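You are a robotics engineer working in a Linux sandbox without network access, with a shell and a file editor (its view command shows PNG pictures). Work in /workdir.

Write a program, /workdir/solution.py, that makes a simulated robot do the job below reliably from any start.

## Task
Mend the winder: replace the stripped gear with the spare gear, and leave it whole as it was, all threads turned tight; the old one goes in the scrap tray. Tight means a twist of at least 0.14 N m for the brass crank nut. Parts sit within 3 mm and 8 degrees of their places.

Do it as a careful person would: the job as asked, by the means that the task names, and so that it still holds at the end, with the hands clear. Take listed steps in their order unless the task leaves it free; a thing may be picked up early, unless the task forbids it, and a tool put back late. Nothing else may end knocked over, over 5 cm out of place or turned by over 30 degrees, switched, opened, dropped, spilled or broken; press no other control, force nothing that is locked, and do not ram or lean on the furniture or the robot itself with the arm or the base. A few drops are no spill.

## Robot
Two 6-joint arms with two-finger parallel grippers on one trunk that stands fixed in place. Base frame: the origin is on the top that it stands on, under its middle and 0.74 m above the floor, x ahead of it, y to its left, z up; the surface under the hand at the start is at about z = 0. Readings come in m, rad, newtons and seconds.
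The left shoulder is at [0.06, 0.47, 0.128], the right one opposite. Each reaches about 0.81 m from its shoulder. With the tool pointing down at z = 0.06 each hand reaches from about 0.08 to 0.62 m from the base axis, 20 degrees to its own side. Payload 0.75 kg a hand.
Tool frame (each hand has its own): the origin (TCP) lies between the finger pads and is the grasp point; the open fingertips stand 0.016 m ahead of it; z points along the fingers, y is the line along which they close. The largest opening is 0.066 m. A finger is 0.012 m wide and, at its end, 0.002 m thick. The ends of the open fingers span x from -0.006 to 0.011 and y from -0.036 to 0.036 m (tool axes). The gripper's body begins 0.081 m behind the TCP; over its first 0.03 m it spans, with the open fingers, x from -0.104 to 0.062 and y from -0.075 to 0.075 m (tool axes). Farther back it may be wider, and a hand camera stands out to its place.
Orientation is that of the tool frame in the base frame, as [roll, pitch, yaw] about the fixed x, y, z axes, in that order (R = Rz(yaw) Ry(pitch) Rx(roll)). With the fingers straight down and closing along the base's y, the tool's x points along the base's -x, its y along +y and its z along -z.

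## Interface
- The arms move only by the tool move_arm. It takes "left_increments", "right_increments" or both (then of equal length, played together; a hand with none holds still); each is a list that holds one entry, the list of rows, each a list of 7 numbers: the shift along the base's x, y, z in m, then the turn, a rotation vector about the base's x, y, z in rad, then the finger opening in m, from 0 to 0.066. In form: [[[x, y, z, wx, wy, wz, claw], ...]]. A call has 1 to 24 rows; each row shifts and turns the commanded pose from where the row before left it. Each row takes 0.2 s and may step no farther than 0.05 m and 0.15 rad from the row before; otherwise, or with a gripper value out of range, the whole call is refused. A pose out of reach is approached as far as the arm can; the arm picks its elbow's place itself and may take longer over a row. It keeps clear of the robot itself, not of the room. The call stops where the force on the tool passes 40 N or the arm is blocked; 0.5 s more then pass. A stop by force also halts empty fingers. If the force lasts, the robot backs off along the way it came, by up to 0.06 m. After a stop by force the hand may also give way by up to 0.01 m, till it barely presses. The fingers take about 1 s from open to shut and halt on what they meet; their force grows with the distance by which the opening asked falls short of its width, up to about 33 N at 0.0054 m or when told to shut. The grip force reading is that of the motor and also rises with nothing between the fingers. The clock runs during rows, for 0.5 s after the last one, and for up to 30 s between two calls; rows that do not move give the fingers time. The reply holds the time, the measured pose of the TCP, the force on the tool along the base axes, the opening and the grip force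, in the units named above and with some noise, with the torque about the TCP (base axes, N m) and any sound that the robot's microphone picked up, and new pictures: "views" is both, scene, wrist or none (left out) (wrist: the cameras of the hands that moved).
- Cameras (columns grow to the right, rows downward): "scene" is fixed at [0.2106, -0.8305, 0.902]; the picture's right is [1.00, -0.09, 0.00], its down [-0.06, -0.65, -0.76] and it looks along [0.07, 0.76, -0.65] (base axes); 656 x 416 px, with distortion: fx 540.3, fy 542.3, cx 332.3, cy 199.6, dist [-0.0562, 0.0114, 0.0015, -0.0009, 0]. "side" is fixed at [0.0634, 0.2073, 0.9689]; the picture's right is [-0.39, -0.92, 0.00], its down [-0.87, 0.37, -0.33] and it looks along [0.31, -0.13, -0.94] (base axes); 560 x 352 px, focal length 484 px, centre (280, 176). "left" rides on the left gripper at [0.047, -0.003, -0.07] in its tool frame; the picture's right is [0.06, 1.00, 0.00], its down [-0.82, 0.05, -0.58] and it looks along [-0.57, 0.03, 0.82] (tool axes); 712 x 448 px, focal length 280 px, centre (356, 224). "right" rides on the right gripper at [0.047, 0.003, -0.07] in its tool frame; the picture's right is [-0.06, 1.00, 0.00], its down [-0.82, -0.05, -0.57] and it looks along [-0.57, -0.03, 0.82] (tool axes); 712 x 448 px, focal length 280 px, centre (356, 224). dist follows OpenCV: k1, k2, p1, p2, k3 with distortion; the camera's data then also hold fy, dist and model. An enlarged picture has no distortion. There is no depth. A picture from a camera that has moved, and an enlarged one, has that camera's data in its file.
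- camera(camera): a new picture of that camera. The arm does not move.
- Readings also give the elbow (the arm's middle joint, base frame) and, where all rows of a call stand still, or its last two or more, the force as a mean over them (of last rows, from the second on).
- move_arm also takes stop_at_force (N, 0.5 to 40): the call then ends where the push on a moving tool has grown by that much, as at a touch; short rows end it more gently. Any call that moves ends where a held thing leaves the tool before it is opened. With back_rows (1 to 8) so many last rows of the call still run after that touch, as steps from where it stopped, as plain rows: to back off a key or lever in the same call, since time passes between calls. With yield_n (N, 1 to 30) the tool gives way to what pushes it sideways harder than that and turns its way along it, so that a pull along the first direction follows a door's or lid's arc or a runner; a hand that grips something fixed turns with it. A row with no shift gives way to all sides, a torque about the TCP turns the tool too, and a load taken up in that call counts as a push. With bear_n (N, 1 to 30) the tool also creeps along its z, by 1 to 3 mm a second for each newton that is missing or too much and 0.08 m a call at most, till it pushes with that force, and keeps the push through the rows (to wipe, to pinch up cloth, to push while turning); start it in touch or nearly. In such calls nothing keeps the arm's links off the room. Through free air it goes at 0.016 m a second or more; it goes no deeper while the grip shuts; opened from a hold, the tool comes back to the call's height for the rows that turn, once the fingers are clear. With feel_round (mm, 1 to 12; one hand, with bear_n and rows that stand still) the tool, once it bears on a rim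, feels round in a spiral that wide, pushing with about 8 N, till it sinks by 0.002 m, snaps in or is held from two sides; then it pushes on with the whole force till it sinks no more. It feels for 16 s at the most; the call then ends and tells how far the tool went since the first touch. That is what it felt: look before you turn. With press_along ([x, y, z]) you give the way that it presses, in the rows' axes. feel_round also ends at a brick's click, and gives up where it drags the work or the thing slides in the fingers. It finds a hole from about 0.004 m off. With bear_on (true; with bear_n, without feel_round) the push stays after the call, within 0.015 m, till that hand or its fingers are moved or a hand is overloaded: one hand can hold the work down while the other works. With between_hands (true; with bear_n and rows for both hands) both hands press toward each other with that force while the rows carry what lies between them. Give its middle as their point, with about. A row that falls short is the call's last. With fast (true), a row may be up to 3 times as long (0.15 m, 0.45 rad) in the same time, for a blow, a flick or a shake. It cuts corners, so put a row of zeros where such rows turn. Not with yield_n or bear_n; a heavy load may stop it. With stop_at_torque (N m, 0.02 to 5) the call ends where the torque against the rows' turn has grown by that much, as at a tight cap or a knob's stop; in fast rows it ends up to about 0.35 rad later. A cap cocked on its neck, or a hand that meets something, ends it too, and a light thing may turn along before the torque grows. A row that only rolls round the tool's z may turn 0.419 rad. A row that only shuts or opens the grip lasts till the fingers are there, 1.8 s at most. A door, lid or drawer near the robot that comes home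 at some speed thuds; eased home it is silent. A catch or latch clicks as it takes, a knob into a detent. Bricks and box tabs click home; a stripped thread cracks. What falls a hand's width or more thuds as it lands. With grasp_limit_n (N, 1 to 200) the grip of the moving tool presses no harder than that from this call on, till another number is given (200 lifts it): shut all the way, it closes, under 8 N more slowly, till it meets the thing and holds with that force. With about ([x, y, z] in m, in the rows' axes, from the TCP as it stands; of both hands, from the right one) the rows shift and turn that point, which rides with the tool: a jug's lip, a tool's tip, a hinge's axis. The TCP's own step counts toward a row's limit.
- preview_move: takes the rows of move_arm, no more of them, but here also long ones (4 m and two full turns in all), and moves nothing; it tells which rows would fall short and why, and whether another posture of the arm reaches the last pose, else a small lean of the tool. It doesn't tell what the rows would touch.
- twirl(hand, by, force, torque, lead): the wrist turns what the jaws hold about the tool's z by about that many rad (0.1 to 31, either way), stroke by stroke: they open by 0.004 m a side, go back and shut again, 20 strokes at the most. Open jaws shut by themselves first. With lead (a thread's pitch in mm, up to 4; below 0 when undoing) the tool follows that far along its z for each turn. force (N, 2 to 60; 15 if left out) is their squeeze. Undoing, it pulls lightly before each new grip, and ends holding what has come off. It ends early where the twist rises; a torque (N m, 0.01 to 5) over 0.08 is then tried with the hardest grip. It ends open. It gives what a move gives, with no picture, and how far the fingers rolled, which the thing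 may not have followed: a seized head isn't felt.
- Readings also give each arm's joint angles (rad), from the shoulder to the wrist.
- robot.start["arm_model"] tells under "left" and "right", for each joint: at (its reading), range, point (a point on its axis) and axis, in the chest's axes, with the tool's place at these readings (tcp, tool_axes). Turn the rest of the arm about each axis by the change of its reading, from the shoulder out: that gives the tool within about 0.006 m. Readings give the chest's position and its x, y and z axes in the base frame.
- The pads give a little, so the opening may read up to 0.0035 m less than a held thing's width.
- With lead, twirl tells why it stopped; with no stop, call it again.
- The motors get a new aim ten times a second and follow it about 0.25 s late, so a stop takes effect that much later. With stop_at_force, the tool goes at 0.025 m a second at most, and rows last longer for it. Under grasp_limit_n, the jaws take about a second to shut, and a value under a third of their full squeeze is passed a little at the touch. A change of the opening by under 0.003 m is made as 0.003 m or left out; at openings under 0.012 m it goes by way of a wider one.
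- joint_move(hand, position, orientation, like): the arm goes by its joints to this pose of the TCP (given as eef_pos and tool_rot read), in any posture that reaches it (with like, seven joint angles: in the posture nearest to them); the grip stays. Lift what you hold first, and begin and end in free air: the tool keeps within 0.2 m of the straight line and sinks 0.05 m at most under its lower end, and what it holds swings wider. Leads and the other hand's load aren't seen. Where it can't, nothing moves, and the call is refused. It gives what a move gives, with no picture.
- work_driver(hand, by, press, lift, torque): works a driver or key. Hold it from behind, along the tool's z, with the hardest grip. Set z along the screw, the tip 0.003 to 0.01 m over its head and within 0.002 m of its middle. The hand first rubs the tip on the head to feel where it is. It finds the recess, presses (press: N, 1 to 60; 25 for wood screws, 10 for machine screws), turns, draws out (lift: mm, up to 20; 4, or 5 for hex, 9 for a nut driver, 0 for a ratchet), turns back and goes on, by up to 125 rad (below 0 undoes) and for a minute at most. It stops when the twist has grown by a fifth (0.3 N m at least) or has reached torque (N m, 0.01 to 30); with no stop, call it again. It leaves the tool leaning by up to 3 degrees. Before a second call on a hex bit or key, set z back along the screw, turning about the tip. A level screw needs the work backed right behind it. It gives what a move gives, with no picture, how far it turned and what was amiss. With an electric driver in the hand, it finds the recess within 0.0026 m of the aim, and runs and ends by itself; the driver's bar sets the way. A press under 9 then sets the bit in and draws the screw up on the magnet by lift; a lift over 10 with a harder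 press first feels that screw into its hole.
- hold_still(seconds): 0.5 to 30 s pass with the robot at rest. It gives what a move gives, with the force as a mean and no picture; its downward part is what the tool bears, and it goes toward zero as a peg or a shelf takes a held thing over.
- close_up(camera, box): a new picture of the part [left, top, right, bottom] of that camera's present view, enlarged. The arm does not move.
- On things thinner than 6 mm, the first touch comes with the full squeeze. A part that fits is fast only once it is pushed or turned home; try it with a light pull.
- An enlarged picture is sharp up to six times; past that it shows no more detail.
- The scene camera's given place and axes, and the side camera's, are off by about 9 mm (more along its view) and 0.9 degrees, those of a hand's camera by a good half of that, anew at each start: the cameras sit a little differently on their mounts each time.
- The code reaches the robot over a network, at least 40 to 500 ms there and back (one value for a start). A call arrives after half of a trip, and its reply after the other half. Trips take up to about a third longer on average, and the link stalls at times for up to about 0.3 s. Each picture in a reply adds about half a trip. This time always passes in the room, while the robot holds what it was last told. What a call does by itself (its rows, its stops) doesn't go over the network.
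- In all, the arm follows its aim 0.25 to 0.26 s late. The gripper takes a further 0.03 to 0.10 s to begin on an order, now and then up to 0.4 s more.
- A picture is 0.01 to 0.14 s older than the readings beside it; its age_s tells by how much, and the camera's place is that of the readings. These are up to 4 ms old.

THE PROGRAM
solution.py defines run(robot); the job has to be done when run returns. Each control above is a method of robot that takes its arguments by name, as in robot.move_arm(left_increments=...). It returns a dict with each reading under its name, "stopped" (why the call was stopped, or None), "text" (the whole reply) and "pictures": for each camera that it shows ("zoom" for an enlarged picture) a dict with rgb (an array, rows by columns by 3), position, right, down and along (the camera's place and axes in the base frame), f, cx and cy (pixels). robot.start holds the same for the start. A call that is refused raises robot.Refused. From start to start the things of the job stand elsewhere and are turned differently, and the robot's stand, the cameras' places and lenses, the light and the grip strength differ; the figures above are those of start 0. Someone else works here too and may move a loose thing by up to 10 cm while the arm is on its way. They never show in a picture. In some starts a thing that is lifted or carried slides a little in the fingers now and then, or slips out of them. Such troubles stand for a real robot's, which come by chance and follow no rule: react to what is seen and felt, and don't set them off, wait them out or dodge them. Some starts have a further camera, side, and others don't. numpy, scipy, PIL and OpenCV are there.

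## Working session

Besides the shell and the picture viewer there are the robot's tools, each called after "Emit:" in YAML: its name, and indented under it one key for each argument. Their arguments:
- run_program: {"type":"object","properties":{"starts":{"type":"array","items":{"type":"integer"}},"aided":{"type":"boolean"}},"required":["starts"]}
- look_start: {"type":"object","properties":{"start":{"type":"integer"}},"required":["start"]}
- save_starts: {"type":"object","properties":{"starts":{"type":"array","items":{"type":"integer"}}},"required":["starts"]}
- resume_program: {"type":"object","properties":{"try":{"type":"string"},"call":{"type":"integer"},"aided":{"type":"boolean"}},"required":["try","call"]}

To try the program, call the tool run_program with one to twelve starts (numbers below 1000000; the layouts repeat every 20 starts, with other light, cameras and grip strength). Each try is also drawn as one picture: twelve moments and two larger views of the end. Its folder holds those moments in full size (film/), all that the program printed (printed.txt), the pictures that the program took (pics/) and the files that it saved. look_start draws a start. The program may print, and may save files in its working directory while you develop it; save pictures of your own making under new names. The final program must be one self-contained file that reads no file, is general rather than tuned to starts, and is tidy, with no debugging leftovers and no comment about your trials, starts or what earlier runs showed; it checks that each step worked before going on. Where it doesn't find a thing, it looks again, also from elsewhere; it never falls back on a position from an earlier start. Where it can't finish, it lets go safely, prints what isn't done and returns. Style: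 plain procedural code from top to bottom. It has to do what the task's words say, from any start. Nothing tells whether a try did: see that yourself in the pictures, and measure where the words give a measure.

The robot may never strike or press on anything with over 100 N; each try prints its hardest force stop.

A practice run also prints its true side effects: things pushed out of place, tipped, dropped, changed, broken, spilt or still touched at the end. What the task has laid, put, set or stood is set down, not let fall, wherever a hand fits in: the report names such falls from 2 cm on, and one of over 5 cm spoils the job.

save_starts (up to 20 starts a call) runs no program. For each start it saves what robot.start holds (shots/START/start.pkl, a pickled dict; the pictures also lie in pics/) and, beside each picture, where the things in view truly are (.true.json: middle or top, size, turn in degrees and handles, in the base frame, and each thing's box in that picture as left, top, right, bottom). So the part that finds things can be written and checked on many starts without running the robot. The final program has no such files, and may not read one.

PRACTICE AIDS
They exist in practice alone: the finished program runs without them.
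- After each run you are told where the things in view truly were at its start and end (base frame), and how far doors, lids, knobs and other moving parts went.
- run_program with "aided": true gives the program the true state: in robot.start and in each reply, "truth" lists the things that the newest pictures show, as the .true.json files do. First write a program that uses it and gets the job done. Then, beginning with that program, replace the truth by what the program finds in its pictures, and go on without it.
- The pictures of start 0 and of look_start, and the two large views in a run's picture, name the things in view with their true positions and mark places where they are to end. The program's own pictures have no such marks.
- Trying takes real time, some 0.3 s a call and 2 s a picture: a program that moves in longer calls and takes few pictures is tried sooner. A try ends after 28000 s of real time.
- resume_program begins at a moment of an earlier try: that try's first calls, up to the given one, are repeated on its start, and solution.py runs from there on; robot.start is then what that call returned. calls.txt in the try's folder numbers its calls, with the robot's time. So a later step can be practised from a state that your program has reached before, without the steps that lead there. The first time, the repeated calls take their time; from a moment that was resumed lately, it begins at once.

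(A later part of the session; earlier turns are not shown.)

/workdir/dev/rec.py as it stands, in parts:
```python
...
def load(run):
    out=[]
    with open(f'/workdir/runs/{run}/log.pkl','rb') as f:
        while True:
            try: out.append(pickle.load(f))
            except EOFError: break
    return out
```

```bash
cd /workdir/dev && cat p1_geom.py p2_arm.py
```

```text
from types import SimpleNamespace as Record

import cv2
import numpy as np
from scipy.ndimage import map_coordinates
from scipy.spatial.transform import Rotation


class Failed(Exception):
    """A step that could not be completed."""


# ---------------------------------------------------------------- geometry

UP = np.array([0.0, 0.0, 1.0])


def turn(rotvec):
    return Rotation.from_rotvec(rotvec).as_matrix()


def pose(rot, pos):
    T = np.eye(4)
    T[:3, :3], T[:3, 3] = rot, pos
    return T


def upright(x=0.0, y=0.0, z=0.0, yaw=0.0):
    return pose(turn(UP * yaw), [x, y, z])


def inv(T):
    return pose(T[:3, :3].T, -T[:3, :3].T @ T[:3, 3])


def apply(T, points):
    return np.asarray(points) @ T[:3, :3].T + T[:3, 3]


def gap(A, B):
    """The shift and the turn that take pose B to pose A."""
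    return np.r_[A[:3, 3] - B[:3, 3], Rotation.from_matrix(A[:3, :3] @ B[:3, :3].T).as_rotvec()]


def moved(T, step):
    return pose(turn(step[3:]) @ T[:3, :3], T[:3, 3] + step[:3])


def raised(T, dz):
    return pose(T[:3, :3], T[:3, 3] + UP * dz)


def yaw_of(T):
    return np.arctan2(T[1, 0], T[0, 0])


def tilt_of(T):
    return np.arccos(min(1.0, abs(T[2, 2])))


def wrap(angle, period=2 * np.pi):
    return (angle + period / 2) % period - period / 2


def norm(v):
    return float(np.linalg.norm(v))


def unit(v):
    return v / np.maximum(np.linalg.norm(v, axis=-1, keepdims=True), 1e-12)


def fingers_down(point, heading, lean=0.0):
    """A hand pose with the fingers down and the hand's camera looking toward the heading."""
    return pose(Rotation.from_euler('xyz', [np.pi, lean, np.pi + heading]).as_matrix(), point)


def heading_of(hand_pose):
    return np.arctan2(-hand_pose[0, 1], hand_pose[1, 1])


# ---------------------------------------------------------------- pictures

def given_pose(picture):
    u, _, vt = np.linalg.svd(np.column_stack([picture[k] for k in ('right', 'down', 'along')]))
    return pose(u @ vt, picture['position'])


def make_view(picture, T, opening=None, grip=None):
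    """A picture without distortion, with its camera's pose and, for a hand camera, the fingers' pose in it."""
    rgb, f = np.asarray(picture['rgb']), picture['f']
    centre = np.array([picture['cx'], picture['cy']]) - 0.5
    if picture.get('dist') is not None:
        lens = np.array([[f, 0, centre[0]], [0, picture.get('fy', f), centre[1]], [0, 0, 1]])
        ideal = np.array([[f, 0, centre[0]], [0, f, centre[1]], [0, 0, 1]])
        rgb = cv2.undistort(rgb, lens, np.asarray(picture['dist'], float), None, ideal)
    return Record(rgb=rgb, soft=cv2.GaussianBlur(rgb.astype(np.float32), (0, 0), 0.8), f=f, centre=centre,
                  T=T, opening=opening, grip=grip, exact=False)


def project(view, points):
    c = apply(inv(view.T), points)
    return view.centre + view.f * c[..., :2] / np.maximum(c[..., 2:], 1e-3)


def rays(view, pixels):
    """Directions, in the camera's frame, of the rays through these pixels."""
    pixels = np.atleast_2d(pixels)
    return np.column_stack([(pixels - view.centre) / view.f, np.ones(len(pixels))])


def on_level(view, pixels, z):
    d = rays(view, pixels) @ view.T[:3, :3].T
    return view.T[:3, 3] + d * ((z - view.T[2, 3]) / np.minimum(d[:, 2], -1e-3))[:, None]


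def sample(image, pixels):
    flat = pixels.reshape(-1, 2)
    values = [map_coordinates(image[..., c], [flat[:, 1], flat[:, 0]], order=1, mode='nearest') for c in range(3)]
    return np.stack(values, -1).reshape(pixels.shape[:-1] + (3,))


def inside(view, pixels, margin=0):
    h, w = view.rgb.shape[:2]
    return np.all((pixels >= margin) & (pixels <= np.array([w, h]) - 1 - margin), axis=-1)


# ---------------------------------------------------------------- the camera's true pose, from the mat's grid

GRID = 0.05


def is_mat(colours):
    r, g, b = colours[..., 0], colours[..., 1], colours[..., 2]
    return (g > 1.08 * r + 2) & (g > 1.05 * b) & (g > 45)


def grid_marks(view):
    """Rays to points on the mat's thin lines, and the lines' directions in the picture."""
    mat = is_mat(cv2.GaussianBlur(view.soft, (0, 0), 1.3)).astype(np.uint8)
    mat = cv2.erode(mat, np.ones((9, 9), np.uint8), borderValue=0) > 0
    if mat.sum() < 2000:
        return np.zeros((0, 3)), np.zeros((0, 3))
    grey = cv2.GaussianBlur(np.log(view.soft @ np.float32([0.45, 0.35, 0.2]) + 10), (0, 0), 1.15)
    gy, gx = np.gradient(grey)
    gxy, gxx = np.gradient(gx)
    gyy = np.gradient(gy, axis=0)
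    angle = 0.5 * np.arctan2(-2 * cv2.GaussianBlur(gxy, (0, 0), 2), cv2.GaussianBlur(gyy - gxx, (0, 0), 2))
    nx, ny = np.cos(angle), np.sin(angle)
    bend = -(gxx * nx * nx + 2 * gxy * nx * ny + gyy * ny * ny)
    off = (gx * nx + gy * ny) / np.maximum(bend, 1e-9)
    keep = mat & (bend > max(4.5 * np.median(np.abs(bend[mat])), 0.0015))
    keep &= (np.abs(off * nx) < 0.55) & (np.abs(off * ny) < 0.55)
    _, label, stats, _ = cv2.connectedComponentsWithStats(keep.astype(np.uint8))
    keep &= (stats[:, cv2.CC_STAT_AREA] >= 8)[label]
    y, x = np.nonzero(keep)
    nx, ny, off = nx[keep], ny[keep], off[keep]
    return rays(view, np.column_stack([x + off * nx, y + off * ny])), np.column_stack([-ny, nx, 0 * nx])


def marks_on_mat(T, marks, along):
    """Where the marks lie on the mat, the axis (0 or 1) on which each one's line is fixed, and which are usable."""
    d, t = marks @ T[:3, :3].T, along @ T[:3, :3].T
    fall = np.minimum(d[:, 2], -0.25)
    points = T[:3, 3] - d * (T[2, 3] / fall)[:, None]
    t = np.abs(unit(t - d * (t[:, 2] / fall)[:, None]))
    return points, (t[:, 0] > t[:, 1]).astype(int), (d[:, 2] < -0.25) & (t[:, :2].min(1) < 0.3)


def grid_search(guess, marks, along, phase):
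    """A rough camera pose: the turn from the lines' directions, height and place from their spacing."""
    rot, planes, rows = guess[:3, :3], unit(np.cross(marks, along)), np.arange(len(marks))
    for scale in (0.12, 0.08, 0.05, 0.04, 0.03, 0.03):
        normals = planes @ rot.T
        axis = np.argmin(np.abs(normals[:, :2]), 1)
        miss, J = normals[rows, axis], np.cross(normals, np.eye(3)[axis])
        weight = 1 / (1 + (miss / scale) ** 2) ** 2
        rot = turn(-np.linalg.solve(J.T @ (J * weight[:, None]) + np.eye(3), J.T @ (weight * miss))) @ rot
    few = slice(None, None, max(1, len(marks) // 500))
    heights = guess[2, 3] + np.arange(-0.03, 0.031, 0.002)
    best, found = -1, guess
    for a in np.radians([-2, -1, 0, 1, 2]):
        for b in np.radians([-2, -1, 0, 1, 2]):
            trial = turn([a, b, 0]) @ rot
            points, axis, ok = marks_on_mat(pose(trial, UP), marks[few], along[few])
            ok &= np.hypot(points[:, 0], points[:, 1]) < 1.6
            waves = np.array([np.exp(2j * np.pi / GRID * np.outer(heights, points[ok & (axis == k), k])).sum(1)
                              for k in (0, 1)])
            i = np.argmax(np.abs(waves).sum(0))
            if np.abs(waves[:, i]).sum() > best:
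                best = np.abs(waves[:, i]).sum()
                xy = phase - np.angle(waves[:, i]) * GRID / (2 * np.pi)
                found = pose(trial, [*(guess[:2, 3] + wrap(xy - guess[:2, 3], GRID)), heights[i]])
    return found


def grid_fit(view, T, marks, along, phase):
    """The camera pose that lays the marks on the grid, the weight of that fit and the share of marks that fit."""
    rows = np.arange(len(marks))
    for scale in (4, 3, 2, 1.5, 1, 0.7, 0.7, 0.5):
        points, axis, ok = marks_on_mat(T, marks, along)
        points[rows, axis] -= wrap(points[rows, axis] - phase[axis], GRID)
        line, d = np.eye(3)[1 - axis], marks @ T[:3, :3].T
        normals = np.cross(points - T[:3, 3], line)
        pixels = view.f / np.linalg.norm((normals @ T[:3, :3])[:, :2], axis=1)
        miss = pixels * np.sum(normals * d, 1)
        J = pixels[:, None] * np.column_stack([np.cross(d, line), np.cross(d, normals)])
        weight = ok / (1 + (miss / scale) ** 2) ** 2
        info = J.T @ (J * weight[:, None]) + np.diag([1e4] * 3 + [1e3] * 3)
        T = moved(T, -np.linalg.solve(info, J.T @ (weight * miss)))
    return T, info, np.mean(ok & (np.abs(miss) < 1))


def grid_pose(view, phase):
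    """The camera's true pose near view.T and its covariance, or None where too little of the grid shows."""
    marks, along = grid_marks(view)
    if len(marks) < 150:
        return None
    T, info, share = grid_fit(view, view.T, marks, along, phase)
    if share < 0.7:
        other = grid_fit(view, grid_search(view.T, marks, along, phase), marks, along, phase)
        if other[2] > share + 0.05:
            T, info, share = other
    return (T, 2.0 * np.linalg.inv(info)) if share > 0.5 else None


# ---------------------------------------------------------------- the fingers in a hand camera's picture
# The grip frame has the tool's axes and lies midway between the very ends of the fingers.

FINGER = np.array([[0.0105, 0.0160, -0.03], [0.005, 0.0015, 0], [0.005, -0.0001, 0],
                   [-0.005, -0.0001, 0], [-0.0157, 0.0029, -0.03]])


def finger_outline(opening, side):
    return (FINGER + [0, opening / 2, 0]) * [1, side, 1]


def behind_fingers(view, pixels, margin=2.5):
    hidden = np.zeros(pixels.shape[:-1], bool)
    if view.grip is not None:
        for side in (-1, 1):
            outline = project(view, apply(view.T @ view.grip, finger_outline(view.opening, side)))
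            within = np.ones_like(hidden)
            for a, b in zip(outline[:-1], outline[1:]):
                within &= (pixels - a) @ unit(np.array([b[1] - a[1], a[0] - b[0]])) * side > -margin
            hidden |= within
    return hidden


def peak(response, reach):
    """The offset and height of the highest point in each row, for rows sampled every half pixel."""
    rows = np.arange(len(response))
    i = np.clip(np.argmax(response, 1), 1, response.shape[1] - 2)
    a, b, c = response[rows, i - 1], response[rows, i], response[rows, i + 1]
    offset = (i + np.clip(0.5 * (a - c) / np.minimum(a - 2 * b + c, -1e-6), -1, 1)) / 2 - reach
    return offset, np.where((b >= a) & (b >= c), b, 0)


def slopes(view, pixels, normals, reach):
    """The change of colour along each normal, every half pixel from -reach to reach."""
    steps = np.arange(-2 * reach - 1, 2 * reach + 2) / 2
    profile = sample(view.soft, pixels[:, None] + steps[:, None] * normals[:, None])
    return profile[:, 2:] - profile[:, :-2]


def edge_normals(view, points, tangents):
    pixels = project(view, points)
    along = unit(project(view, points + 1e-4 * tangents) - pixels)
    return pixels, np.column_stack([-along[:, 1], along[:, 0]])


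def edge_rows(view, points, normals, centre):
    """How far each point moves along its normal in the picture, for a shift and a turn about the centre."""
    c = apply(inv(view.T), points)
    push = np.column_stack([normals, -np.sum(normals * c[:, :2], 1) / c[:, 2]]) * (view.f / c[:, 2:])
    push = push @ view.T[:3, :3].T
    return np.column_stack([push, np.cross(points - centre, push)])


def fit_grip(views, nominal):
    """The grip frame in the camera's frame, from the fingers' dark outline, and the share of it that fits."""
    def outline(view):
        points, tangents = [], []
        for side in (-1, 1):
            corners = finger_outline(view.opening, side)
            for a, b, count in zip(corners[:-1], corners[1:], (30, 1, 14, 30)):
                points.append(a + np.outer(np.linspace(0, 1, count + 2)[1:-1], b - a))
                tangents.append(np.tile(unit(b - a) * side, (count, 1)))
        return np.vstack(points), np.vstack(tangents)

    def contrast(grip):
        total = 0
        for view, (points, tangents) in zip(views, outlines):
            pixels, normals = edge_normals(view, apply(grip, points), tangents @ grip[:3, :3].T)
            light = sample(view.soft, np.stack([pixels + 4 * normals, pixels - 4 * normals])).max(-1)
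            total += np.clip(light[0] - light[1], -60, 60).sum()
        return total

    views = [Record(**{**vars(view), 'T': np.eye(4)}) for view in views]
    outlines = [outline(view) for view in views]
    across, deep = np.arange(-0.016, 0.0161, 0.002), np.arange(-0.024, 0.0241, 0.006)
    grip = max((pose(nominal[:3, :3], nominal[:3, 3] + [x, y, z]) for x in across for y in across for z in deep),
               key=contrast)
    firm = np.diag(1 / np.array([0.01] * 3 + [0.01] * 3) ** 2)
    for reach in (10, 10, 6, 4, 3, 3, 2):
        info, pull, fits = firm.copy(), firm @ gap(nominal, grip), []
        for view, (points, tangents) in zip(views, outlines):
            points = apply(grip, points)
            pixels, normals = edge_normals(view, points, tangents @ grip[:3, :3].T)
            offset, strength = peak(slopes(view, pixels, normals, reach).mean(-1), reach)
            weight = (strength > 5) * inside(view, pixels, 2) / (1 + (4 * offset / reach) ** 2) ** 2
            J = edge_rows(view, points, normals, grip[:3, 3])
            info, pull = info + J.T @ (J * weight[:, None]), pull + J.T @ (weight * offset)
            fits.append((strength > 5) & (np.abs(offset) < 0.8))
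        grip = moved(grip, np.linalg.solve(info, pull))
    return grip, np.mean(np.concatenate(fits))
from p1_geom import *
#---8<---

# ---------------------------------------------------------------- the arms
# The motors' readings are some millimetres and degrees off. Every hand picture that shows the grid refines a
# linear model of that error. Joint friction leaves each joint short of its command by a lag that depends on the
# way it last moved; the lags are learnt as the arm moves and added to the commands.

JOINTS = [0, 1, 3, 4, 5, 6]
TIP = upright(0.003, 0.0, 0.016)
WIDE = 0.066
LAG_RISING = np.array([-1, -14, 6, -8, -10, -5]) * 1e-3
LAG_FALLING = np.array([6, 26, 17, -2, 0, 3]) * 1e-3
ERROR_SIZE = np.array([0.025] * 6 + [0.002] * 3 + [0.01] * 3 + [0.008] * 3 + [0.008] * 3 + [0.04] * 4)
ERROR_DRIFT = np.array([0] * 6 + [1e-4] * 3 + [4e-4] * 3 + [0] * 10)


def tool_reading(reply, name):
    return pose(Rotation.from_euler('xyz', reply[name + '_tool_rot']).as_matrix(), reply[name + '_eef_pos'])


def make_arm(robot, name, mat):
    start = robot.start
    model, chest = start['arm_model'][name], pose(np.transpose(start['chest axes']), start['chest position'])
    tool = pose(chest[:3, :3] @ np.transpose(model['tool_axes']), apply(chest, model['tcp']))
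    arm = Record(robot=robot, name=name, mat=mat, zero=np.array(model['at'])[JOINTS], zero_tool=tool,
                 limits=np.array(model['range'])[JOINTS], points=apply(chest, model['point'])[JOINTS],
                 axes=unit(np.array(model['axis'])[JOINTS] @ chest[:3, :3].T),
                 command=tool_reading(start, name), claw=WIDE, rising=LAG_RISING.copy(), falling=LAG_FALLING.copy(),
                 error=np.zeros(len(ERROR_SIZE)), doubt=np.diag(ERROR_SIZE ** 2), held=None,
                 mount=inv(tool_reading(start, name)) @ given_pose(start['pictures'][name]))
    arm.grip = inv(arm.mount) @ TIP
    take_readings(arm, start)
    return arm


def chain(arm, q):
    """The tool's pose as read at these joint angles, and each joint's place and axis."""
    T, points, axes = np.eye(4), [], []
    for point, axis, rot in zip(arm.points, arm.axes, turn(arm.axes * (q - arm.zero)[:, None])):
        points.append(apply(T, point))
        axes.append(T[:3, :3] @ axis)
        T = T @ pose(rot, point - rot @ point)
    return T @ arm.zero_tool, np.array(points), np.array(axes)


def jacobian(points, axes, at):
    return np.vstack([np.cross(axes, at - points).T, axes.T])


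def error_terms(T, points, axes):
    """How the grip's pose answers to joint offsets, the hand's and the stand's seat, and the links' sag."""
    J, rot, none = jacobian(points, axes, T[:3, 3]), T[:3, :3], np.zeros((3, 3))
    lever = np.sum(np.cross((points[4] + T[:3, 3]) / 2 - points, -UP) * axes, 1)
    return np.hstack([J, np.block([[rot, none], [none, rot]]), np.eye(6)[:, :3],
                      jacobian(np.zeros((3, 3)), np.eye(3), T[:3, 3]), (J * lever)[:, 1:5]])


def true_grip(arm, q):
    T, points, axes = chain(arm, q)
    T = T @ TIP
    return moved(T, error_terms(T, points, axes) @ arm.error), points, axes


def solve_joints(arm, goal, q, forward=true_grip):
    """Joint angles near q that bring the grip (or, with forward=chain, the tool as read) to the goal."""
    for _ in range(60):
        T, points, axes = forward(arm, q)
        miss, J = gap(goal, T), jacobian(points, axes, T[:3, 3])
        if np.abs(miss).max() < 2e-5:
            break
        step = np.linalg.solve(J.T @ J + 1e-5 * np.eye(6), J.T @ miss)
        q = q + step * min(1.0, 0.3 / np.abs(step).max())
    return q


def take_readings(arm, reply):
    arm.q = solve_joints(arm, tool_reading(reply, arm.name), np.array(reply[arm.name + '_joint angles'])[JOINTS], chain)
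    arm.opening = reply[arm.name + '_grip_width']


def grip_pose(arm):
    return true_grip(arm, arm.q)[0]


def learn_error(arm, camera, covariance):
    T, points, axes = chain(arm, arm.q)
    T, seen = T @ TIP, camera @ arm.grip
    lever = np.eye(6)
    lever[:3, 3:] = np.cross(np.eye(3), seen[:3, 3] - camera[:3, 3]).T
    noise = lever @ covariance @ lever.T + np.diag([1.5e-4] * 3 + [8e-4] * 3) ** 2
    terms, doubt = error_terms(T, points, axes), arm.doubt + np.diag(ERROR_DRIFT ** 2)
    spread, news = terms @ doubt @ terms.T + noise, gap(seen, T) - terms @ arm.error
    if news @ np.linalg.solve(spread, news) > 400:
        arm.doubt = doubt + np.diag(10 * ERROR_DRIFT) ** 2
        return False
    gain = doubt @ terms.T @ np.linalg.inv(spread)
    arm.error, arm.doubt = arm.error + gain @ news, doubt - gain @ terms @ doubt
    return True


def hand_view(arm, reply):
    """The hand camera's picture in a reply, with the camera's true pose."""
    picture = reply['pictures'][arm.name]
    view = make_view(picture, grip_pose(arm) @ inv(arm.grip), arm.opening, arm.grip)
    found = grid_pose(view, arm.mat.phase)
    if found is not None and learn_error(arm, *found):
        sharp = np.diag(found[1])[:3].max() < 3e-4 ** 2
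        view.T, view.exact = found[0] if sharp else grip_pose(arm) @ inv(arm.grip), True
    view.given = given_pose(picture)
    return view


def look(arm):
    return hand_view(arm, send(arm, [arm.command], views='wrist'))


def enlarge(arm, view, point, size):
    """An enlarged picture of what lies within size of the point, the hand not having moved since the view."""
    h, w = view.rgb.shape[:2]
    half = np.array([w / h, 1.0]) * np.clip(view.f * size / apply(inv(view.T), point)[2], h / 12, h / 2.2)
    middle = np.clip(project(view, point), half, np.array([w, h]) - half)
    box = [int(round(v)) for v in np.r_[middle - half, middle + half]]
    picture = arm.robot.close_up(camera=arm.name, box=box)['pictures']['zoom']
    return make_view(picture, view.T @ inv(view.given) @ given_pose(picture), view.opening, view.grip)


def send(arm, commands, claws=None, **options):
    """Play these commanded tool poses, one a row."""
    claws = [arm.claw] * len(commands) if claws is None else claws
    rows, last = [], arm.command
    for command, claw in zip(commands, claws):
        step = gap(command, last)
        parts = int(max(norm(step[:3]) / 0.048, norm(step[3:]) / 0.145)) + 1
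        rows += [[*map(float, step / parts), float(np.clip(claw, 0, WIDE))]] * parts
        last = command
    arm.command, arm.claw = last, claws[-1]
    for first in range(0, len(rows), 24):
        reply = arm.robot.move_arm(**{arm.name + '_increments': [rows[first:first + 24]]}, **options)
        take_readings(arm, reply)
        if reply['stopped']:
            resume_from_readings(arm, reply)
            break
    return reply


def resume_from_readings(arm, reply):
    """After a call that moved the command by itself, take the command to be where the tool is."""
    take_readings(arm, reply)
    arm.command = tool_reading(reply, arm.name)


def plan_line(arm, goal, step):
    """Joint angles along the straight line to the goal, turning the way that the last joint allows."""
    here = grip_pose(arm)
    shoulder = arm.points[1]
    bearing = [np.arctan2(T[1, 3] - shoulder[1], T[0, 3] - shoulder[0]) for T in (here, goal)]
    twist = [wrap(heading_of(T) - b) for T, b in zip((here, goal), bearing)]
    spin = wrap(bearing[1] - bearing[0]) + twist[1] - twist[0]
    rest = gap(goal, pose(turn(UP * spin) @ here[:3, :3], here[:3, 3]))
    count = int(max(norm(rest[:3]) / step, (abs(spin) + norm(rest[3:])) / min(0.13, 12 * step))) + 1
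    path = [arm.q]
    for s in np.arange(1, count + 1) / count:
        rot = turn(UP * spin * (s - 1)) @ turn(rest[3:] * s) @ turn(UP * spin) @ here[:3, :3]
        path.append(solve_joints(arm, pose(rot, here[:3, 3] + s * rest[:3]), path[-1]))


def follow(arm, path, rest=1, **options):
    """Take the joints along the path, with their friction made up for, and learn that friction anew."""
    order, mark = solve_joints(arm, arm.command, arm.q, chain), path[0].copy()
    way, orders = np.zeros(6), []
    for i, q in enumerate(path[1:]):
        ahead = path[min(i + 3, len(path) - 1)] - mark
        going = np.abs(ahead) > 0.0012
        way = np.where(going, np.sign(ahead), way)
        lag = np.where(way > 0, arm.rising, arm.falling)
        if i == 0 and len(path) > 2:
            orders.append(np.where(going, path[0] - lag, order))
        order, mark = np.where(going, q - lag, order), np.where(going, q, mark)
        orders.append(order)
    commands = [chain(arm, order)[0] for order in orders]
    reply = send(arm, commands + commands[-1:] * rest, **options)
    return reply, way, order


def learn_lags(arm, before, way, order):
    lag, went = arm.q - order, (arm.q - before) * way
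    now = np.where(way > 0, arm.rising, arm.falling)
    change = np.where((went > 0.002) | ((lag - now) * way < 0), lag - now, 0) * (way != 0)
    arm.rising += np.where(way > 0, 0.7, 0.0) * change
    arm.falling += np.where(way < 0, 0.7, 0.0) * change
    arm.rising = np.clip(arm.rising, LAG_RISING - 0.02, LAG_RISING + 0.02)
    arm.falling = np.clip(arm.falling, np.maximum(arm.rising, LAG_FALLING - 0.02), LAG_FALLING + 0.02)


def move(arm, goal, step=0.025, free=True, **options):
    """Take the grip straight to the goal, by at most step a row."""
    path = plan_line(arm, goal, step)
    reply, way, order = follow(arm, path, **options)
    if free and not reply['stopped']:
        learn_lags(arm, path[0], way, order)
    return reply


def settle(arm, goal, within=0.0007, tries=5):
    for _ in range(tries):
        miss = gap(goal, grip_pose(arm))
        if norm(miss[:3]) < within and norm(miss[3:]) < 12 * within:
            break
        move(arm, goal, 0.005)


def set_fingers(arm, opening, **options):
    reply = send(arm, [arm.command] * 2, [opening] * 2, **options)
    return reply


def calibrate_hands(arms):
    """Find each hand's fingers in its camera, and tie the mat's grid to the base frame."""
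    waves = np.zeros(2, complex)
    for arm in arms:
        picture = arm.robot.start['pictures'][arm.name]
        arm.grip, share = fit_grip([make_view(picture, np.eye(4), arm.opening)], arm.grip)
        view = make_view(picture, grip_pose(arm) @ inv(arm.grip))
        found = grid_pose(view, np.zeros(2))
        if found is not None:
            waves += np.exp(2j * np.pi / GRID * gap(grip_pose(arm), found[0] @ arm.grip)[:2])
    arms[0].mat.phase = np.angle(waves) * GRID / (2 * np.pi)
    return [hand_view(arm, arm.robot.start) for arm in arms]
```

```bash
cd /workdir/dev && cat p3_model.py shapes0.py util.py dbg.py rec.py vw.py
```

```text
from p2_arm import *
#---8<---

# ---------------------------------------------------------------- fitting shapes to pictures
# A thing is a list of solids (blocks and drums, in millimetres) with a pose.

COLOURS = {'mat': (95, 150, 115), 'wood': (215, 195, 160), 'red': (195, 55, 50), 'white': (225, 220, 210),
           'black': (50, 47, 47), 'brass': (160, 120, 30), 'hole': (45, 35, 25), 'steel': (150, 148, 145),
           'felt': (150, 142, 145), 'yellow': (225, 195, 95), 'shade': (110, 100, 90)}


def block(colour, x0, x1, y0, y1, z0, z1, edges=True):
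    return Record(round=False, colour=colour, edges=edges, size=np.array([x0, x1, y0, y1, z0, z1]) / 1000)


def drum(colour, x, y, r0, r1, z0, z1, edges=True):
    return Record(round=True, colour=colour, edges=edges, size=np.array([x, y, r0, r1, z0, z1]) / 1000)


def thing(solids, T):
    return Record(solids=solids, T=T)


def distance_to(solid, eye, d):
    """How far along each ray the solid begins, in its own frame."""
    with np.errstate(divide='ignore', invalid='ignore'):
        if not solid.round:
            ends = (solid.size.reshape(3, 2).T[:, None] - eye) / d
            near, far = ends.min(0).max(1), ends.max(0).min(1)
            return np.where((near < far) & (near > 0), near, np.inf)
        x, y, r0, r1, z0, z1 = solid.size
        o, taper = eye[:2] - [x, y], (r1 - r0) / (z1 - z0)
        r, dr = r0 + taper * (eye[2] - z0), taper * d[:, 2]
        a, b = np.sum(d[:, :2] ** 2, 1) - dr ** 2, d[:, :2] @ o - r * dr
        wall = (-b - np.sqrt(b * b - a * (o @ o - r * r))) / a
        height = eye[2] + wall * d[:, 2]
        best = np.where((height > z0) & (height < z1) & (wall > 0), wall, np.inf)
        for z, radius in ((z0, r0), (z1, r1)):
            t = (z - eye[2]) / d[:, 2]
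            on_lid = (np.linalg.norm(o + t[:, None] * d[:, :2], axis=1) < radius) & (t > 0)
            best = np.where(on_lid, np.minimum(best, t), best)
        return best


def cast(view, things, pixels):
    """For each pixel, the number of the solid that shows there (the last number is the mat), and its depth."""
    d, depths = rays(view, pixels), []
    for item in things:
        camera = inv(item.T) @ view.T
        depths += [distance_to(solid, camera[:3, 3], d @ camera[:3, :3].T) for solid in item.solids]
    depths = np.array(depths + [np.full(len(d), 9.0)])
    return depths.argmin(0), depths.min(0)


def outline_of(solid, eye, spacing):
    """Points along a solid's edges, with the edges' directions."""
    points, tangents, lines = [], [], []
    if solid.round:
        x, y, r0, r1, z0, z1 = solid.size
        for r, z in ((r0, z0), (r1, z1))[int(z1 - z0 < 2e-4):]:
            count = max(12, int(2 * np.pi * r / spacing))
            a = np.arange(count) * 2 * np.pi / count
            points.append(np.column_stack([x + r * np.cos(a), y + r * np.sin(a), 0 * a + z]))
            tangents.append(np.column_stack([-np.sin(a), np.cos(a), 0 * a]))
        graze = (r0 + (r1 - r0) * (eye[2] - z0) / (z1 - z0)) / max(np.hypot(eye[0] - x, eye[1] - y), 1e-6)
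        if abs(graze) < 0.98:
            for a in np.arctan2(eye[1] - y, eye[0] - x) + np.array([-1, 1]) * np.arccos(graze):
                lines.append([[x + r * np.cos(a), y + r * np.sin(a), z] for r, z in ((r0, z0), (r1, z1))])
    else:
        corners = np.stack(np.meshgrid(*solid.size.reshape(3, 2), indexing='ij'), -1).reshape(8, 3)
        lines = [[corners[i], corners[i + k]] for k in (1, 2, 4) for i in range(8) if not i & k]
    for a, b in np.array(lines).reshape(-1, 2, 3):
        count = int(norm(b - a) / spacing)
        points.append(a + np.outer((np.arange(count) + 1) / (count + 1), b - a))
        tangents.append(np.tile(unit(b - a), (count, 1)))
    return np.vstack(points), np.vstack(tangents)


def expected_edges(view, item, others):
    """The thing's edges that should show in the view, with the change of colour across each."""
    eye = apply(inv(item.T), view.T[:3, 3])
    middle = np.array([0, 0, item.solids[0].size[5]])
    spacing = max(4 * norm(eye - middle) / view.f, 0.0006)
    parts = [(i, *outline_of(solid, eye, spacing)) for i, solid in enumerate(item.solids) if solid.edges]
    owner = np.concatenate([np.full(len(p), i) for i, p, _ in parts])
    points, tangents = np.vstack([p for _, p, _ in parts]), np.vstack([t for _, _, t in parts])
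    world = apply(item.T, points)
    pixels, normals = edge_normals(view, world, tangents @ item.T[:3, :3].T)
    depth = apply(inv(view.T), world)[:, 2]
    keep = inside(view, pixels, 2) & (depth > 0.02) & ~behind_fingers(view, pixels)
    owner, points, tangents, pixels, normals, depth = (v[keep] for v in (owner, points, tangents, pixels, normals, depth))
    things = [item] + list(others)
    palette = np.array([COLOURS[s.colour] for t in things for s in t.solids] + [COLOURS['mat']], float)
    shown, depths = cast(view, things, np.vstack([pixels + k * normals for k in (0.3, -0.3, 2, -2)]))
    shown, depths = shown.reshape(4, -1), depths.reshape(4, -1)
    keep = ((shown[0] == owner) != (shown[1] == owner)) & (depths[:2].min(0) > depth - 0.004)
    keep &= np.all(palette[shown[:2]] == palette[shown[2:]], axis=(0, 2))
    change = palette[shown[0]] - palette[shown[1]]
    change -= 0.55 * change.mean(1, keepdims=True)
    keep &= np.linalg.norm(change, axis=1) > 30
    return Record(points=points[keep], tangents=tangents[keep], change=unit(change[keep]), owner=owner[keep])


def match_edges(view, edges, T, reach):
    points = apply(T, edges.points)
    pixels, normals = edge_normals(view, points, edges.tangents @ T[:3, :3].T)
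    response = np.einsum('nkc,nc->nk', slopes(view, pixels, normals, reach), edges.change)
    nearness = np.exp(-0.5 * (np.linspace(-1, 1, response.shape[1]) / 1.2) ** 2)
    offset, strength = peak(response * (nearness if reach > 3 else 1), reach)
    return points, normals, offset, np.clip((strength - 2) / 6, 0, 1)


RESTING = np.array([0.02, 0.02, 1e-5, 1e-5, 1e-5, 0.5])


def fit_thing(views, item, others=(), slack=RESTING, within=0.006, prior=None):
    """Move the thing till its edges lie on those in the views; gives the share of its edges that were found.

    slack is how far it may lie from the prior pose, in shifts and turns, or the covariance of these."""
    prior = item.T.copy() if prior is None else prior
    firm = np.linalg.inv(slack) if np.ndim(slack) == 2 else np.diag(1 / np.asarray(slack) ** 2)
    scales = [view.f / norm(view.T[:3, 3] - item.T[:3, 3]) for view in views]
    for stage, part in enumerate((1, 1, 0.7, 0.5, 0.3, 0.2, 0.1, 0.05, 0.05)):
        if stage % 2 == 0:
            edges = [expected_edges(view, item, others) for view in views]
        info, pull, found = firm.copy(), firm @ gap(prior, item.T), [np.zeros(1)]
        for view, edge, scale in zip(views, edges, scales):
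            if len(edge.points):
                reach = int(np.clip(part * within * scale, 3, 30))
                points, normals, offset, sure = match_edges(view, edge, item.T, reach)
                sharp = max(0.35 * reach, 1.5e-4 * scale)
                weight = sure / (1 + (offset / sharp) ** 2) ** 2 / (4 * sharp ** 2)
                J = edge_rows(view, points, normals, item.T[:3, 3])
                info, pull = info + J.T @ (J * weight[:, None]), pull + J.T @ (weight * offset)
                found.append(sure * (np.abs(offset) < max(1.3, 5e-4 * scale)))
        item.T = moved(item.T, np.linalg.solve(info, pull))
    item.doubt, item.seen = np.linalg.inv(info), sum(len(f) for f in found)
    return float(np.mean(np.concatenate(found)))
from p3_model import *
base=[block('wood',-101.7,101.7,-54.9,54.9,4,14)]
cover=[block('red',-65.9,93.9,-42.95,42.95,16,36.4),block('red',-5.3,6.7,-21.5,21.5,36.4,50)]
cone=[drum('white',0,0,38,38,52.5,54.5),drum('white',0,0,19.5,19.5,54.5,63),drum('white',0,0,19.5,13.8,63,141.4),drum('shade',0,0,9.9,9.9,141.4,141.5)]
crank=[drum('red',0,0,13.5,13.5,52.7,68),block('red',10,40,-8,8,52.7,61.5),drum('black',33.5,0,9.2,9.2,66.5,89),drum('black',33.5,0,5,5,61.5,66.5)]
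nut=[drum('brass',0,0,14.5,14.5,72.3,82.4),drum('hole',0,0,4.2,4.2,82.4,82.5)]
import json,glob,pickle,sys,cv2,numpy as np
sys.path.insert(0,'/workdir/tmp')
from mont import mont
np.set_printoptions(precision=2,suppress=True,linewidth=200)
def loadpic(path):
    p=json.load(open(path[:-4]+'.json'))
    p={k:(np.array(v) if isinstance(v,list) else v) for k,v in p.items()}
    p['rgb']=cv2.imread(path)[...,::-1].copy()
    return p
def shot(i): return pickle.load(open(f'/workdir/shots/{i}/start.pkl','rb'))
def truth(i):
    T={}
    for f in glob.glob(f'/workdir/shots/{i}/pics/*.true.json'):
        for t in json.load(open(f))['things']: T[t['name']]=t
    return T
def overlay(view,things,im=None):
    from p3_model import expected_edges,project,apply,match_edges
    im=view.rgb[...,::-1].copy() if im is None else im
    for t in things:
        e=expected_edges(view,t,[o for o in things if o is not t])
        if not len(e.points): continue
        _,_,off,sure=match_edges(view,e,t.T,3)
        for u,o,s in zip(project(view,apply(t.T,e.points)),off,sure):
            cv2.circle(im,(int(u[0]*16),int(u[1]*16)),14,(255,255,0) if abs(o)<1.3 and s>0.5 else (255,0,255),-1,cv2.LINE_AA,4)
    return im
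def fit_sizes(obs,free,rounds=(0.003,0.002,0.001,0.0005,0.0004)):
    """obs: list of (view, things). free: list of (name,[(solid,index,sign)...]) sizes or (name,thing,axis) poses"""
    from p3_model import expected_edges,project,apply,match_edges,edge_normals,outline_of,inv,moved,norm
    def bump(f,d):
        if len(f)==2:
            for s,i,sg in f[1]: s.size[i]+=sg*d
        else:
            for t in (f[1] if isinstance(f[1],list) else [f[1]]):
                e=np.zeros(6); e[f[2]]=d; t.T=t.T@moved(np.eye(4),e)
    def locate(solid,pts):
        s=solid.size
        if solid.round:
            h=(pts[:,2]-s[4])/(s[5]-s[4]); a=np.arctan2(pts[:,1]-s[1],pts[:,0]-s[0])
            def f():
                s=solid.size; r=s[2]+h*(s[3]-s[2]); return np.column_stack([s[0]+r*np.cos(a),s[1]+r*np.sin(a),s[4]+h*(s[5]-s[4])])
        else:
            lo,hi=s[0::2].copy(),s[1::2].copy(); h=(pts-lo)/(hi-lo)
            def f(): s=solid.size; return s[0::2]+h*(s[1::2]-s[0::2])
        return f
    for w in rounds:
        C=[]
        for v,ts in obs:
            for t in ts:
                e=expected_edges(v,t,[o for o in ts if o is not t])
                if not len(e.points): continue
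                sc=v.f/norm(v.T[:3,3]-apply(t.T,e.points.mean(0))); reach=int(np.clip(w*sc,3,30))
                P,N,off,sure=match_edges(v,e,t.T,reach); sh=max(0.35*reach,1.5e-4*sc)
                for i in np.unique(e.owner):
                    m=e.owner==i; C.append((v,t,locate(t.solids[i],e.points[m]),N[m],off[m],(sure/(1+(off/sh)**2)**2/sh**2)[m]))
        pred=lambda:np.concatenate([np.sum(project(v,apply(t.T,f()))*N,1) for v,t,f,N,_,_ in C])
        p0=pred(); J=[]
        for f in free: bump(f,1e-5); J.append((pred()-p0)/1e-5); bump(f,-1e-5)
        J=np.array(J).T; off=np.concatenate([c[4] for c in C]); W=np.concatenate([c[5] for c in C])
        H=J.T@(J*W[:,None])+np.diag([1/0.002**2 if len(f)==2 or f[2]<3 else 100 for f in free]); d=np.linalg.solve(H,J.T@(W*off))
        for f,x in zip(free,d): bump(f,x)
    sd=np.sqrt(np.diag(np.linalg.inv(H)))*1000
    print('  '.join(f"{f[0]}={f[1][0][0].size[f[1][0][1]]*1000:.2f}({s:.2f})" for f,s in zip(free,sd) if len(f)==2))
"""dev helpers used inside runs"""
import pickle,os,numpy as np,cv2
N=[0]
def keep(view,tag):
    os.makedirs('views',exist_ok=True); N[0]+=1
    d={k:v for k,v in vars(view).items() if k!='soft'}
    pickle.dump(d,open(f'views/{N[0]:03d}_{tag}.pkl','wb')); return view
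def loadview(path):
    from types import SimpleNamespace
    d=pickle.load(open(path,'rb')); d['soft']=cv2.GaussianBlur(d['rgb'].astype(np.float32),(0,0),0.8)
    return SimpleNamespace(**d)
def save_state(arms,extra=None,name='state'):
    pickle.dump(([{k:v for k,v in vars(a).items() if k!='robot'} for a in arms],extra),open(name+'.pkl','wb'))
def load_state(robot,path):
    from types import SimpleNamespace
    A,extra=pickle.load(open(path,'rb'))
    return [SimpleNamespace(robot=robot,**a) for a in A],extra
import pickle, numpy as np, os
class Rec:
    """wraps robot; logs every call and reply (without rgb) to log.pkl"""
    def __init__(s, robot):
        s._r=robot; s.start=robot.start; s.Refused=robot.Refused; s.n=0
        s._f=open('log.pkl','wb'); s._dump('start',{},robot.start)
    def _dump(s,name,kw,r):
        d=dict(r); 
        d['pictures']={c:{k:v for k,v in p.items() if k!='rgb'} for c,p in (r.get('pictures') or {}).items()}
        pickle.dump((s.n,name,kw,d),s._f); s._f.flush()
    def __getattr__(s,name):
        f=getattr(s._r,name)
        def g(**kw):
            s.n+=1
            r=f(**kw); s._dump(name,kw,r); return r
        return g
def load(run):
    out=[]
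    with open(f'/workdir/runs/{run}/log.pkl','rb') as f:
        while True:
            try: out.append(pickle.load(f))
            except EOFError: break
    return out
from util import *; from dbg import *
run=sys.argv[1]; fs=sorted(glob.glob(f'/workdir/runs/{run}*/views/*.pkl'))
if len(sys.argv)>4: fs=[f for f in fs if int(f.split('/')[-1][:3]) in list(map(int,sys.argv[4:]))]
mont([loadview(f).rgb[...,::-1] for f in fs],int(sys.argv[2]),'/workdir/tmp/m1.png',float(sys.argv[3]),[f.split('/')[-1][:-4] for f in fs])
```

View /workdir/start0/pics/000_scene.png

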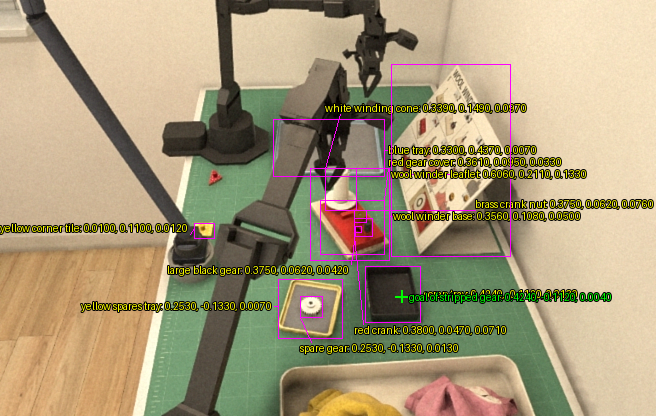

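```bash
cd /workdir/dev && cat an6.py && python3 vw.py 010 3 0.7 1 2 3 4 5 6; cat ../runs/010_start14/calls.txt | tail -n 30 | cut -c1-200; python3 -c "
from rec import *
L=load('010_start14')
print(L[0][3]['text'])
print(L[5][3]['text'])
print(L[0][3].get('arm_model'))
"
```

```text
from p2_arm import *
from util import *
from rec import load
import types
L=load(sys.argv[1]); h=sys.argv[2]; a=make_arm(types.SimpleNamespace(start=L[0][3]),h,None); cmd=a.command; qc=a.q.copy(); qp=a.q.copy()
lo,hi=int(sys.argv[3]),int(sys.argv[4])
f=lambda v:' '.join(f'{x*1000:5.0f}' for x in v)
for n,name,kw,r in L[1:]:
    if name=='move_arm' and h+'_increments' in kw:
        for row in kw[h+'_increments'][0]: cmd=moved(cmd,np.array(row[:6]))
        take_readings(a,r); q2=solve_joints(a,cmd,a.q,chain); qr=np.array(r[h+'_joint angles'])[JOINTS]
        if lo<=n<=hi: print(n,len(kw[h+'_increments'][0]),'dqc',f(q2-qc),'|dq',f(a.q-qp),'|lag',f(a.q-q2),'|enc',f(qr-a.q))
        qc=q2; qp=a.q.copy()
    elif h in r['pictures'] and lo<=n<=hi:
        q=solve_joints(a,given_pose(r['pictures'][h])@inv(a.mount),a.q,chain); print('   pic',f(q-a.q),gap(chain(a,q)[0],chain(a,a.q)[0])*1000)
198 257.0 s close_up
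199 259.1 s move_arm
200 261.3 s move_arm
201 264.6 s move_arm
202 266.0 s move_arm
203 268.0 s move_arm
204 268.8 s move_arm
205 269.0 s close_up
206 271.2 s move_arm
207 273.4 s move_arm
208 276.6 s move_arm
209 278.2 s move_arm
210 280.3 s move_arm
211 281.1 s move_arm
212 281.3 s close_up
213 283.4 s move_arm
214 285.7 s move_arm
215 288.9 s move_arm
216 290.3 s move_arm
217 292.3 s move_arm
218 293.1 s move_arm
219 293.4 s close_up
220 295.5 s move_arm
221 297.7 s move_arm
222 300.9 s move_arm
223 302.6 s move_arm
224 304.6 s move_arm
225 305.4 s move_arm
226 305.6 s close_up
227 307.7 s move_arm
2.22 times; it has an f, cx and cy of its own
time_s: 140.0
left_eef_pos: [0.2346, 0.0757, 0.096]
left_tool_rot: [3.123, 0.019, 0.784]
left_wrist_force: [-2.9, 3.7, -7.9]
left_moment: [-0.35, -0.1, 0.05]
left_grip_width: 0.0367
left_grasp_force: 0.0
left_joint angles: [1.148, 0.295, 0.0, 1.625, 0.01, 1.197, -1.213]
left_elbow: [0.1188, 0.3391, 0.3979]
right_eef_pos: [0.2657, -0.3024, 0.2999]
right_tool_rot: [3.14, 0.043, 3.077]
right_wrist_force: [0.2, -0.2, 0.7]
right_moment: [0.0, 0.02, 0.02]
right_grip_width: 0.0659
right_grasp_force: 0.1
right_joint angles: [0.705, -0.305, 0.0, 1.649, -0.03, 1.765, 0.763]
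right_elbow: [0.035, -0.4919, 0.432]
left joints allow a turn about the tool's z of: [1.745, -4.189]
chest position: [0.0001, 0.0001, 0.128]
chest axes: [[1.0, 0.0, 0.0], [0.0, 1.0, 0.0], [0.0, 0.0, 1.0]]
{'left': {'at': [0.62989, -0.19024, 0.0, 1.39173, -0.0014, 1.94744, 0.62797], 'range': [[-3.05433, 3.05433], [-1.81514, 1.22173], [0.0, 0.0], [0.03491, 3.10669], [-3.05433, 3.05433], [-1.8326, 2.19911], [-3.05433, 3.05433]], 'point': [[0.06, 0.47, -0.048], [0.06, 0.47, 0.0], [0.06, 0.47, 0.0], [0.0614, 0.469, 0.3059], [0.2121, 0.3591, 0.3781], [0.2875, 0.3042, 0.4142], [0.287, 0.3047, 0.3094]], 'axis': [[0.0, 0.0, -1.0], [0.5891, 0.8081, 0.0], [0.0, 0.0, 0.0], [0.5891, 0.8081, 0.0], [-0.7536, 0.5494, -0.361], [0.5887, 0.8084, 0.0012], [0.0052, -0.0053, 1.0]], 'slides': [False, False, False, False, False, False, False], 'tcp': [0.2865, 0.3052, 0.2144], 'tool_axes': [[-1.0, 0.0006, 0.0044], [0.0006, 1.0, 0.0053], [-0.0044, 0.0053, -1.0]]}, 'right': {'at': [-0.00052, -0.33667, 0.0, 1.58389, -0.00244, 1.89944, 0.00209], 'range': [[-3.05433, 3.05433], [-1.81514, 1.22173], [0.0, 0.0], [0.03491, 3.10669], [-3.05433, 3.05433], [-1.8326, 2.19911], [-3.05433, 3.05433]], 'point': [[0.06, -0.47, -0.048], [0.06, -0.47, 0.0], [0.06, -0.47, 0.0], [0.0171, -0.47, 0.3029], [0.2067, -0.4701, 0.3665], [0.3016, -0.4701, 0.3982], [0.301, -0.4703, 0.2935]], 'axis': [[0.0, 0.0, 1.0], [0.0005, 1.0, 0.0], [0.0, 0.0, 0.0], [0.0005, 1.0, 0.0], [0.9481, -0.0004, 0.3179], [0.0012, 1.0, -0.0022], [-0.0051, -0.0022, -1.0]], 'slides': [False, False, False, False, False, False, False], 'tcp': [0.3006, -0.4706, 0.1985], 'tool_axes': [[-1.0, 0.0041, 0.0043], [0.0041, 1.0, -0.0023], [-0.0043, -0.0022, -1.0]]}}
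```

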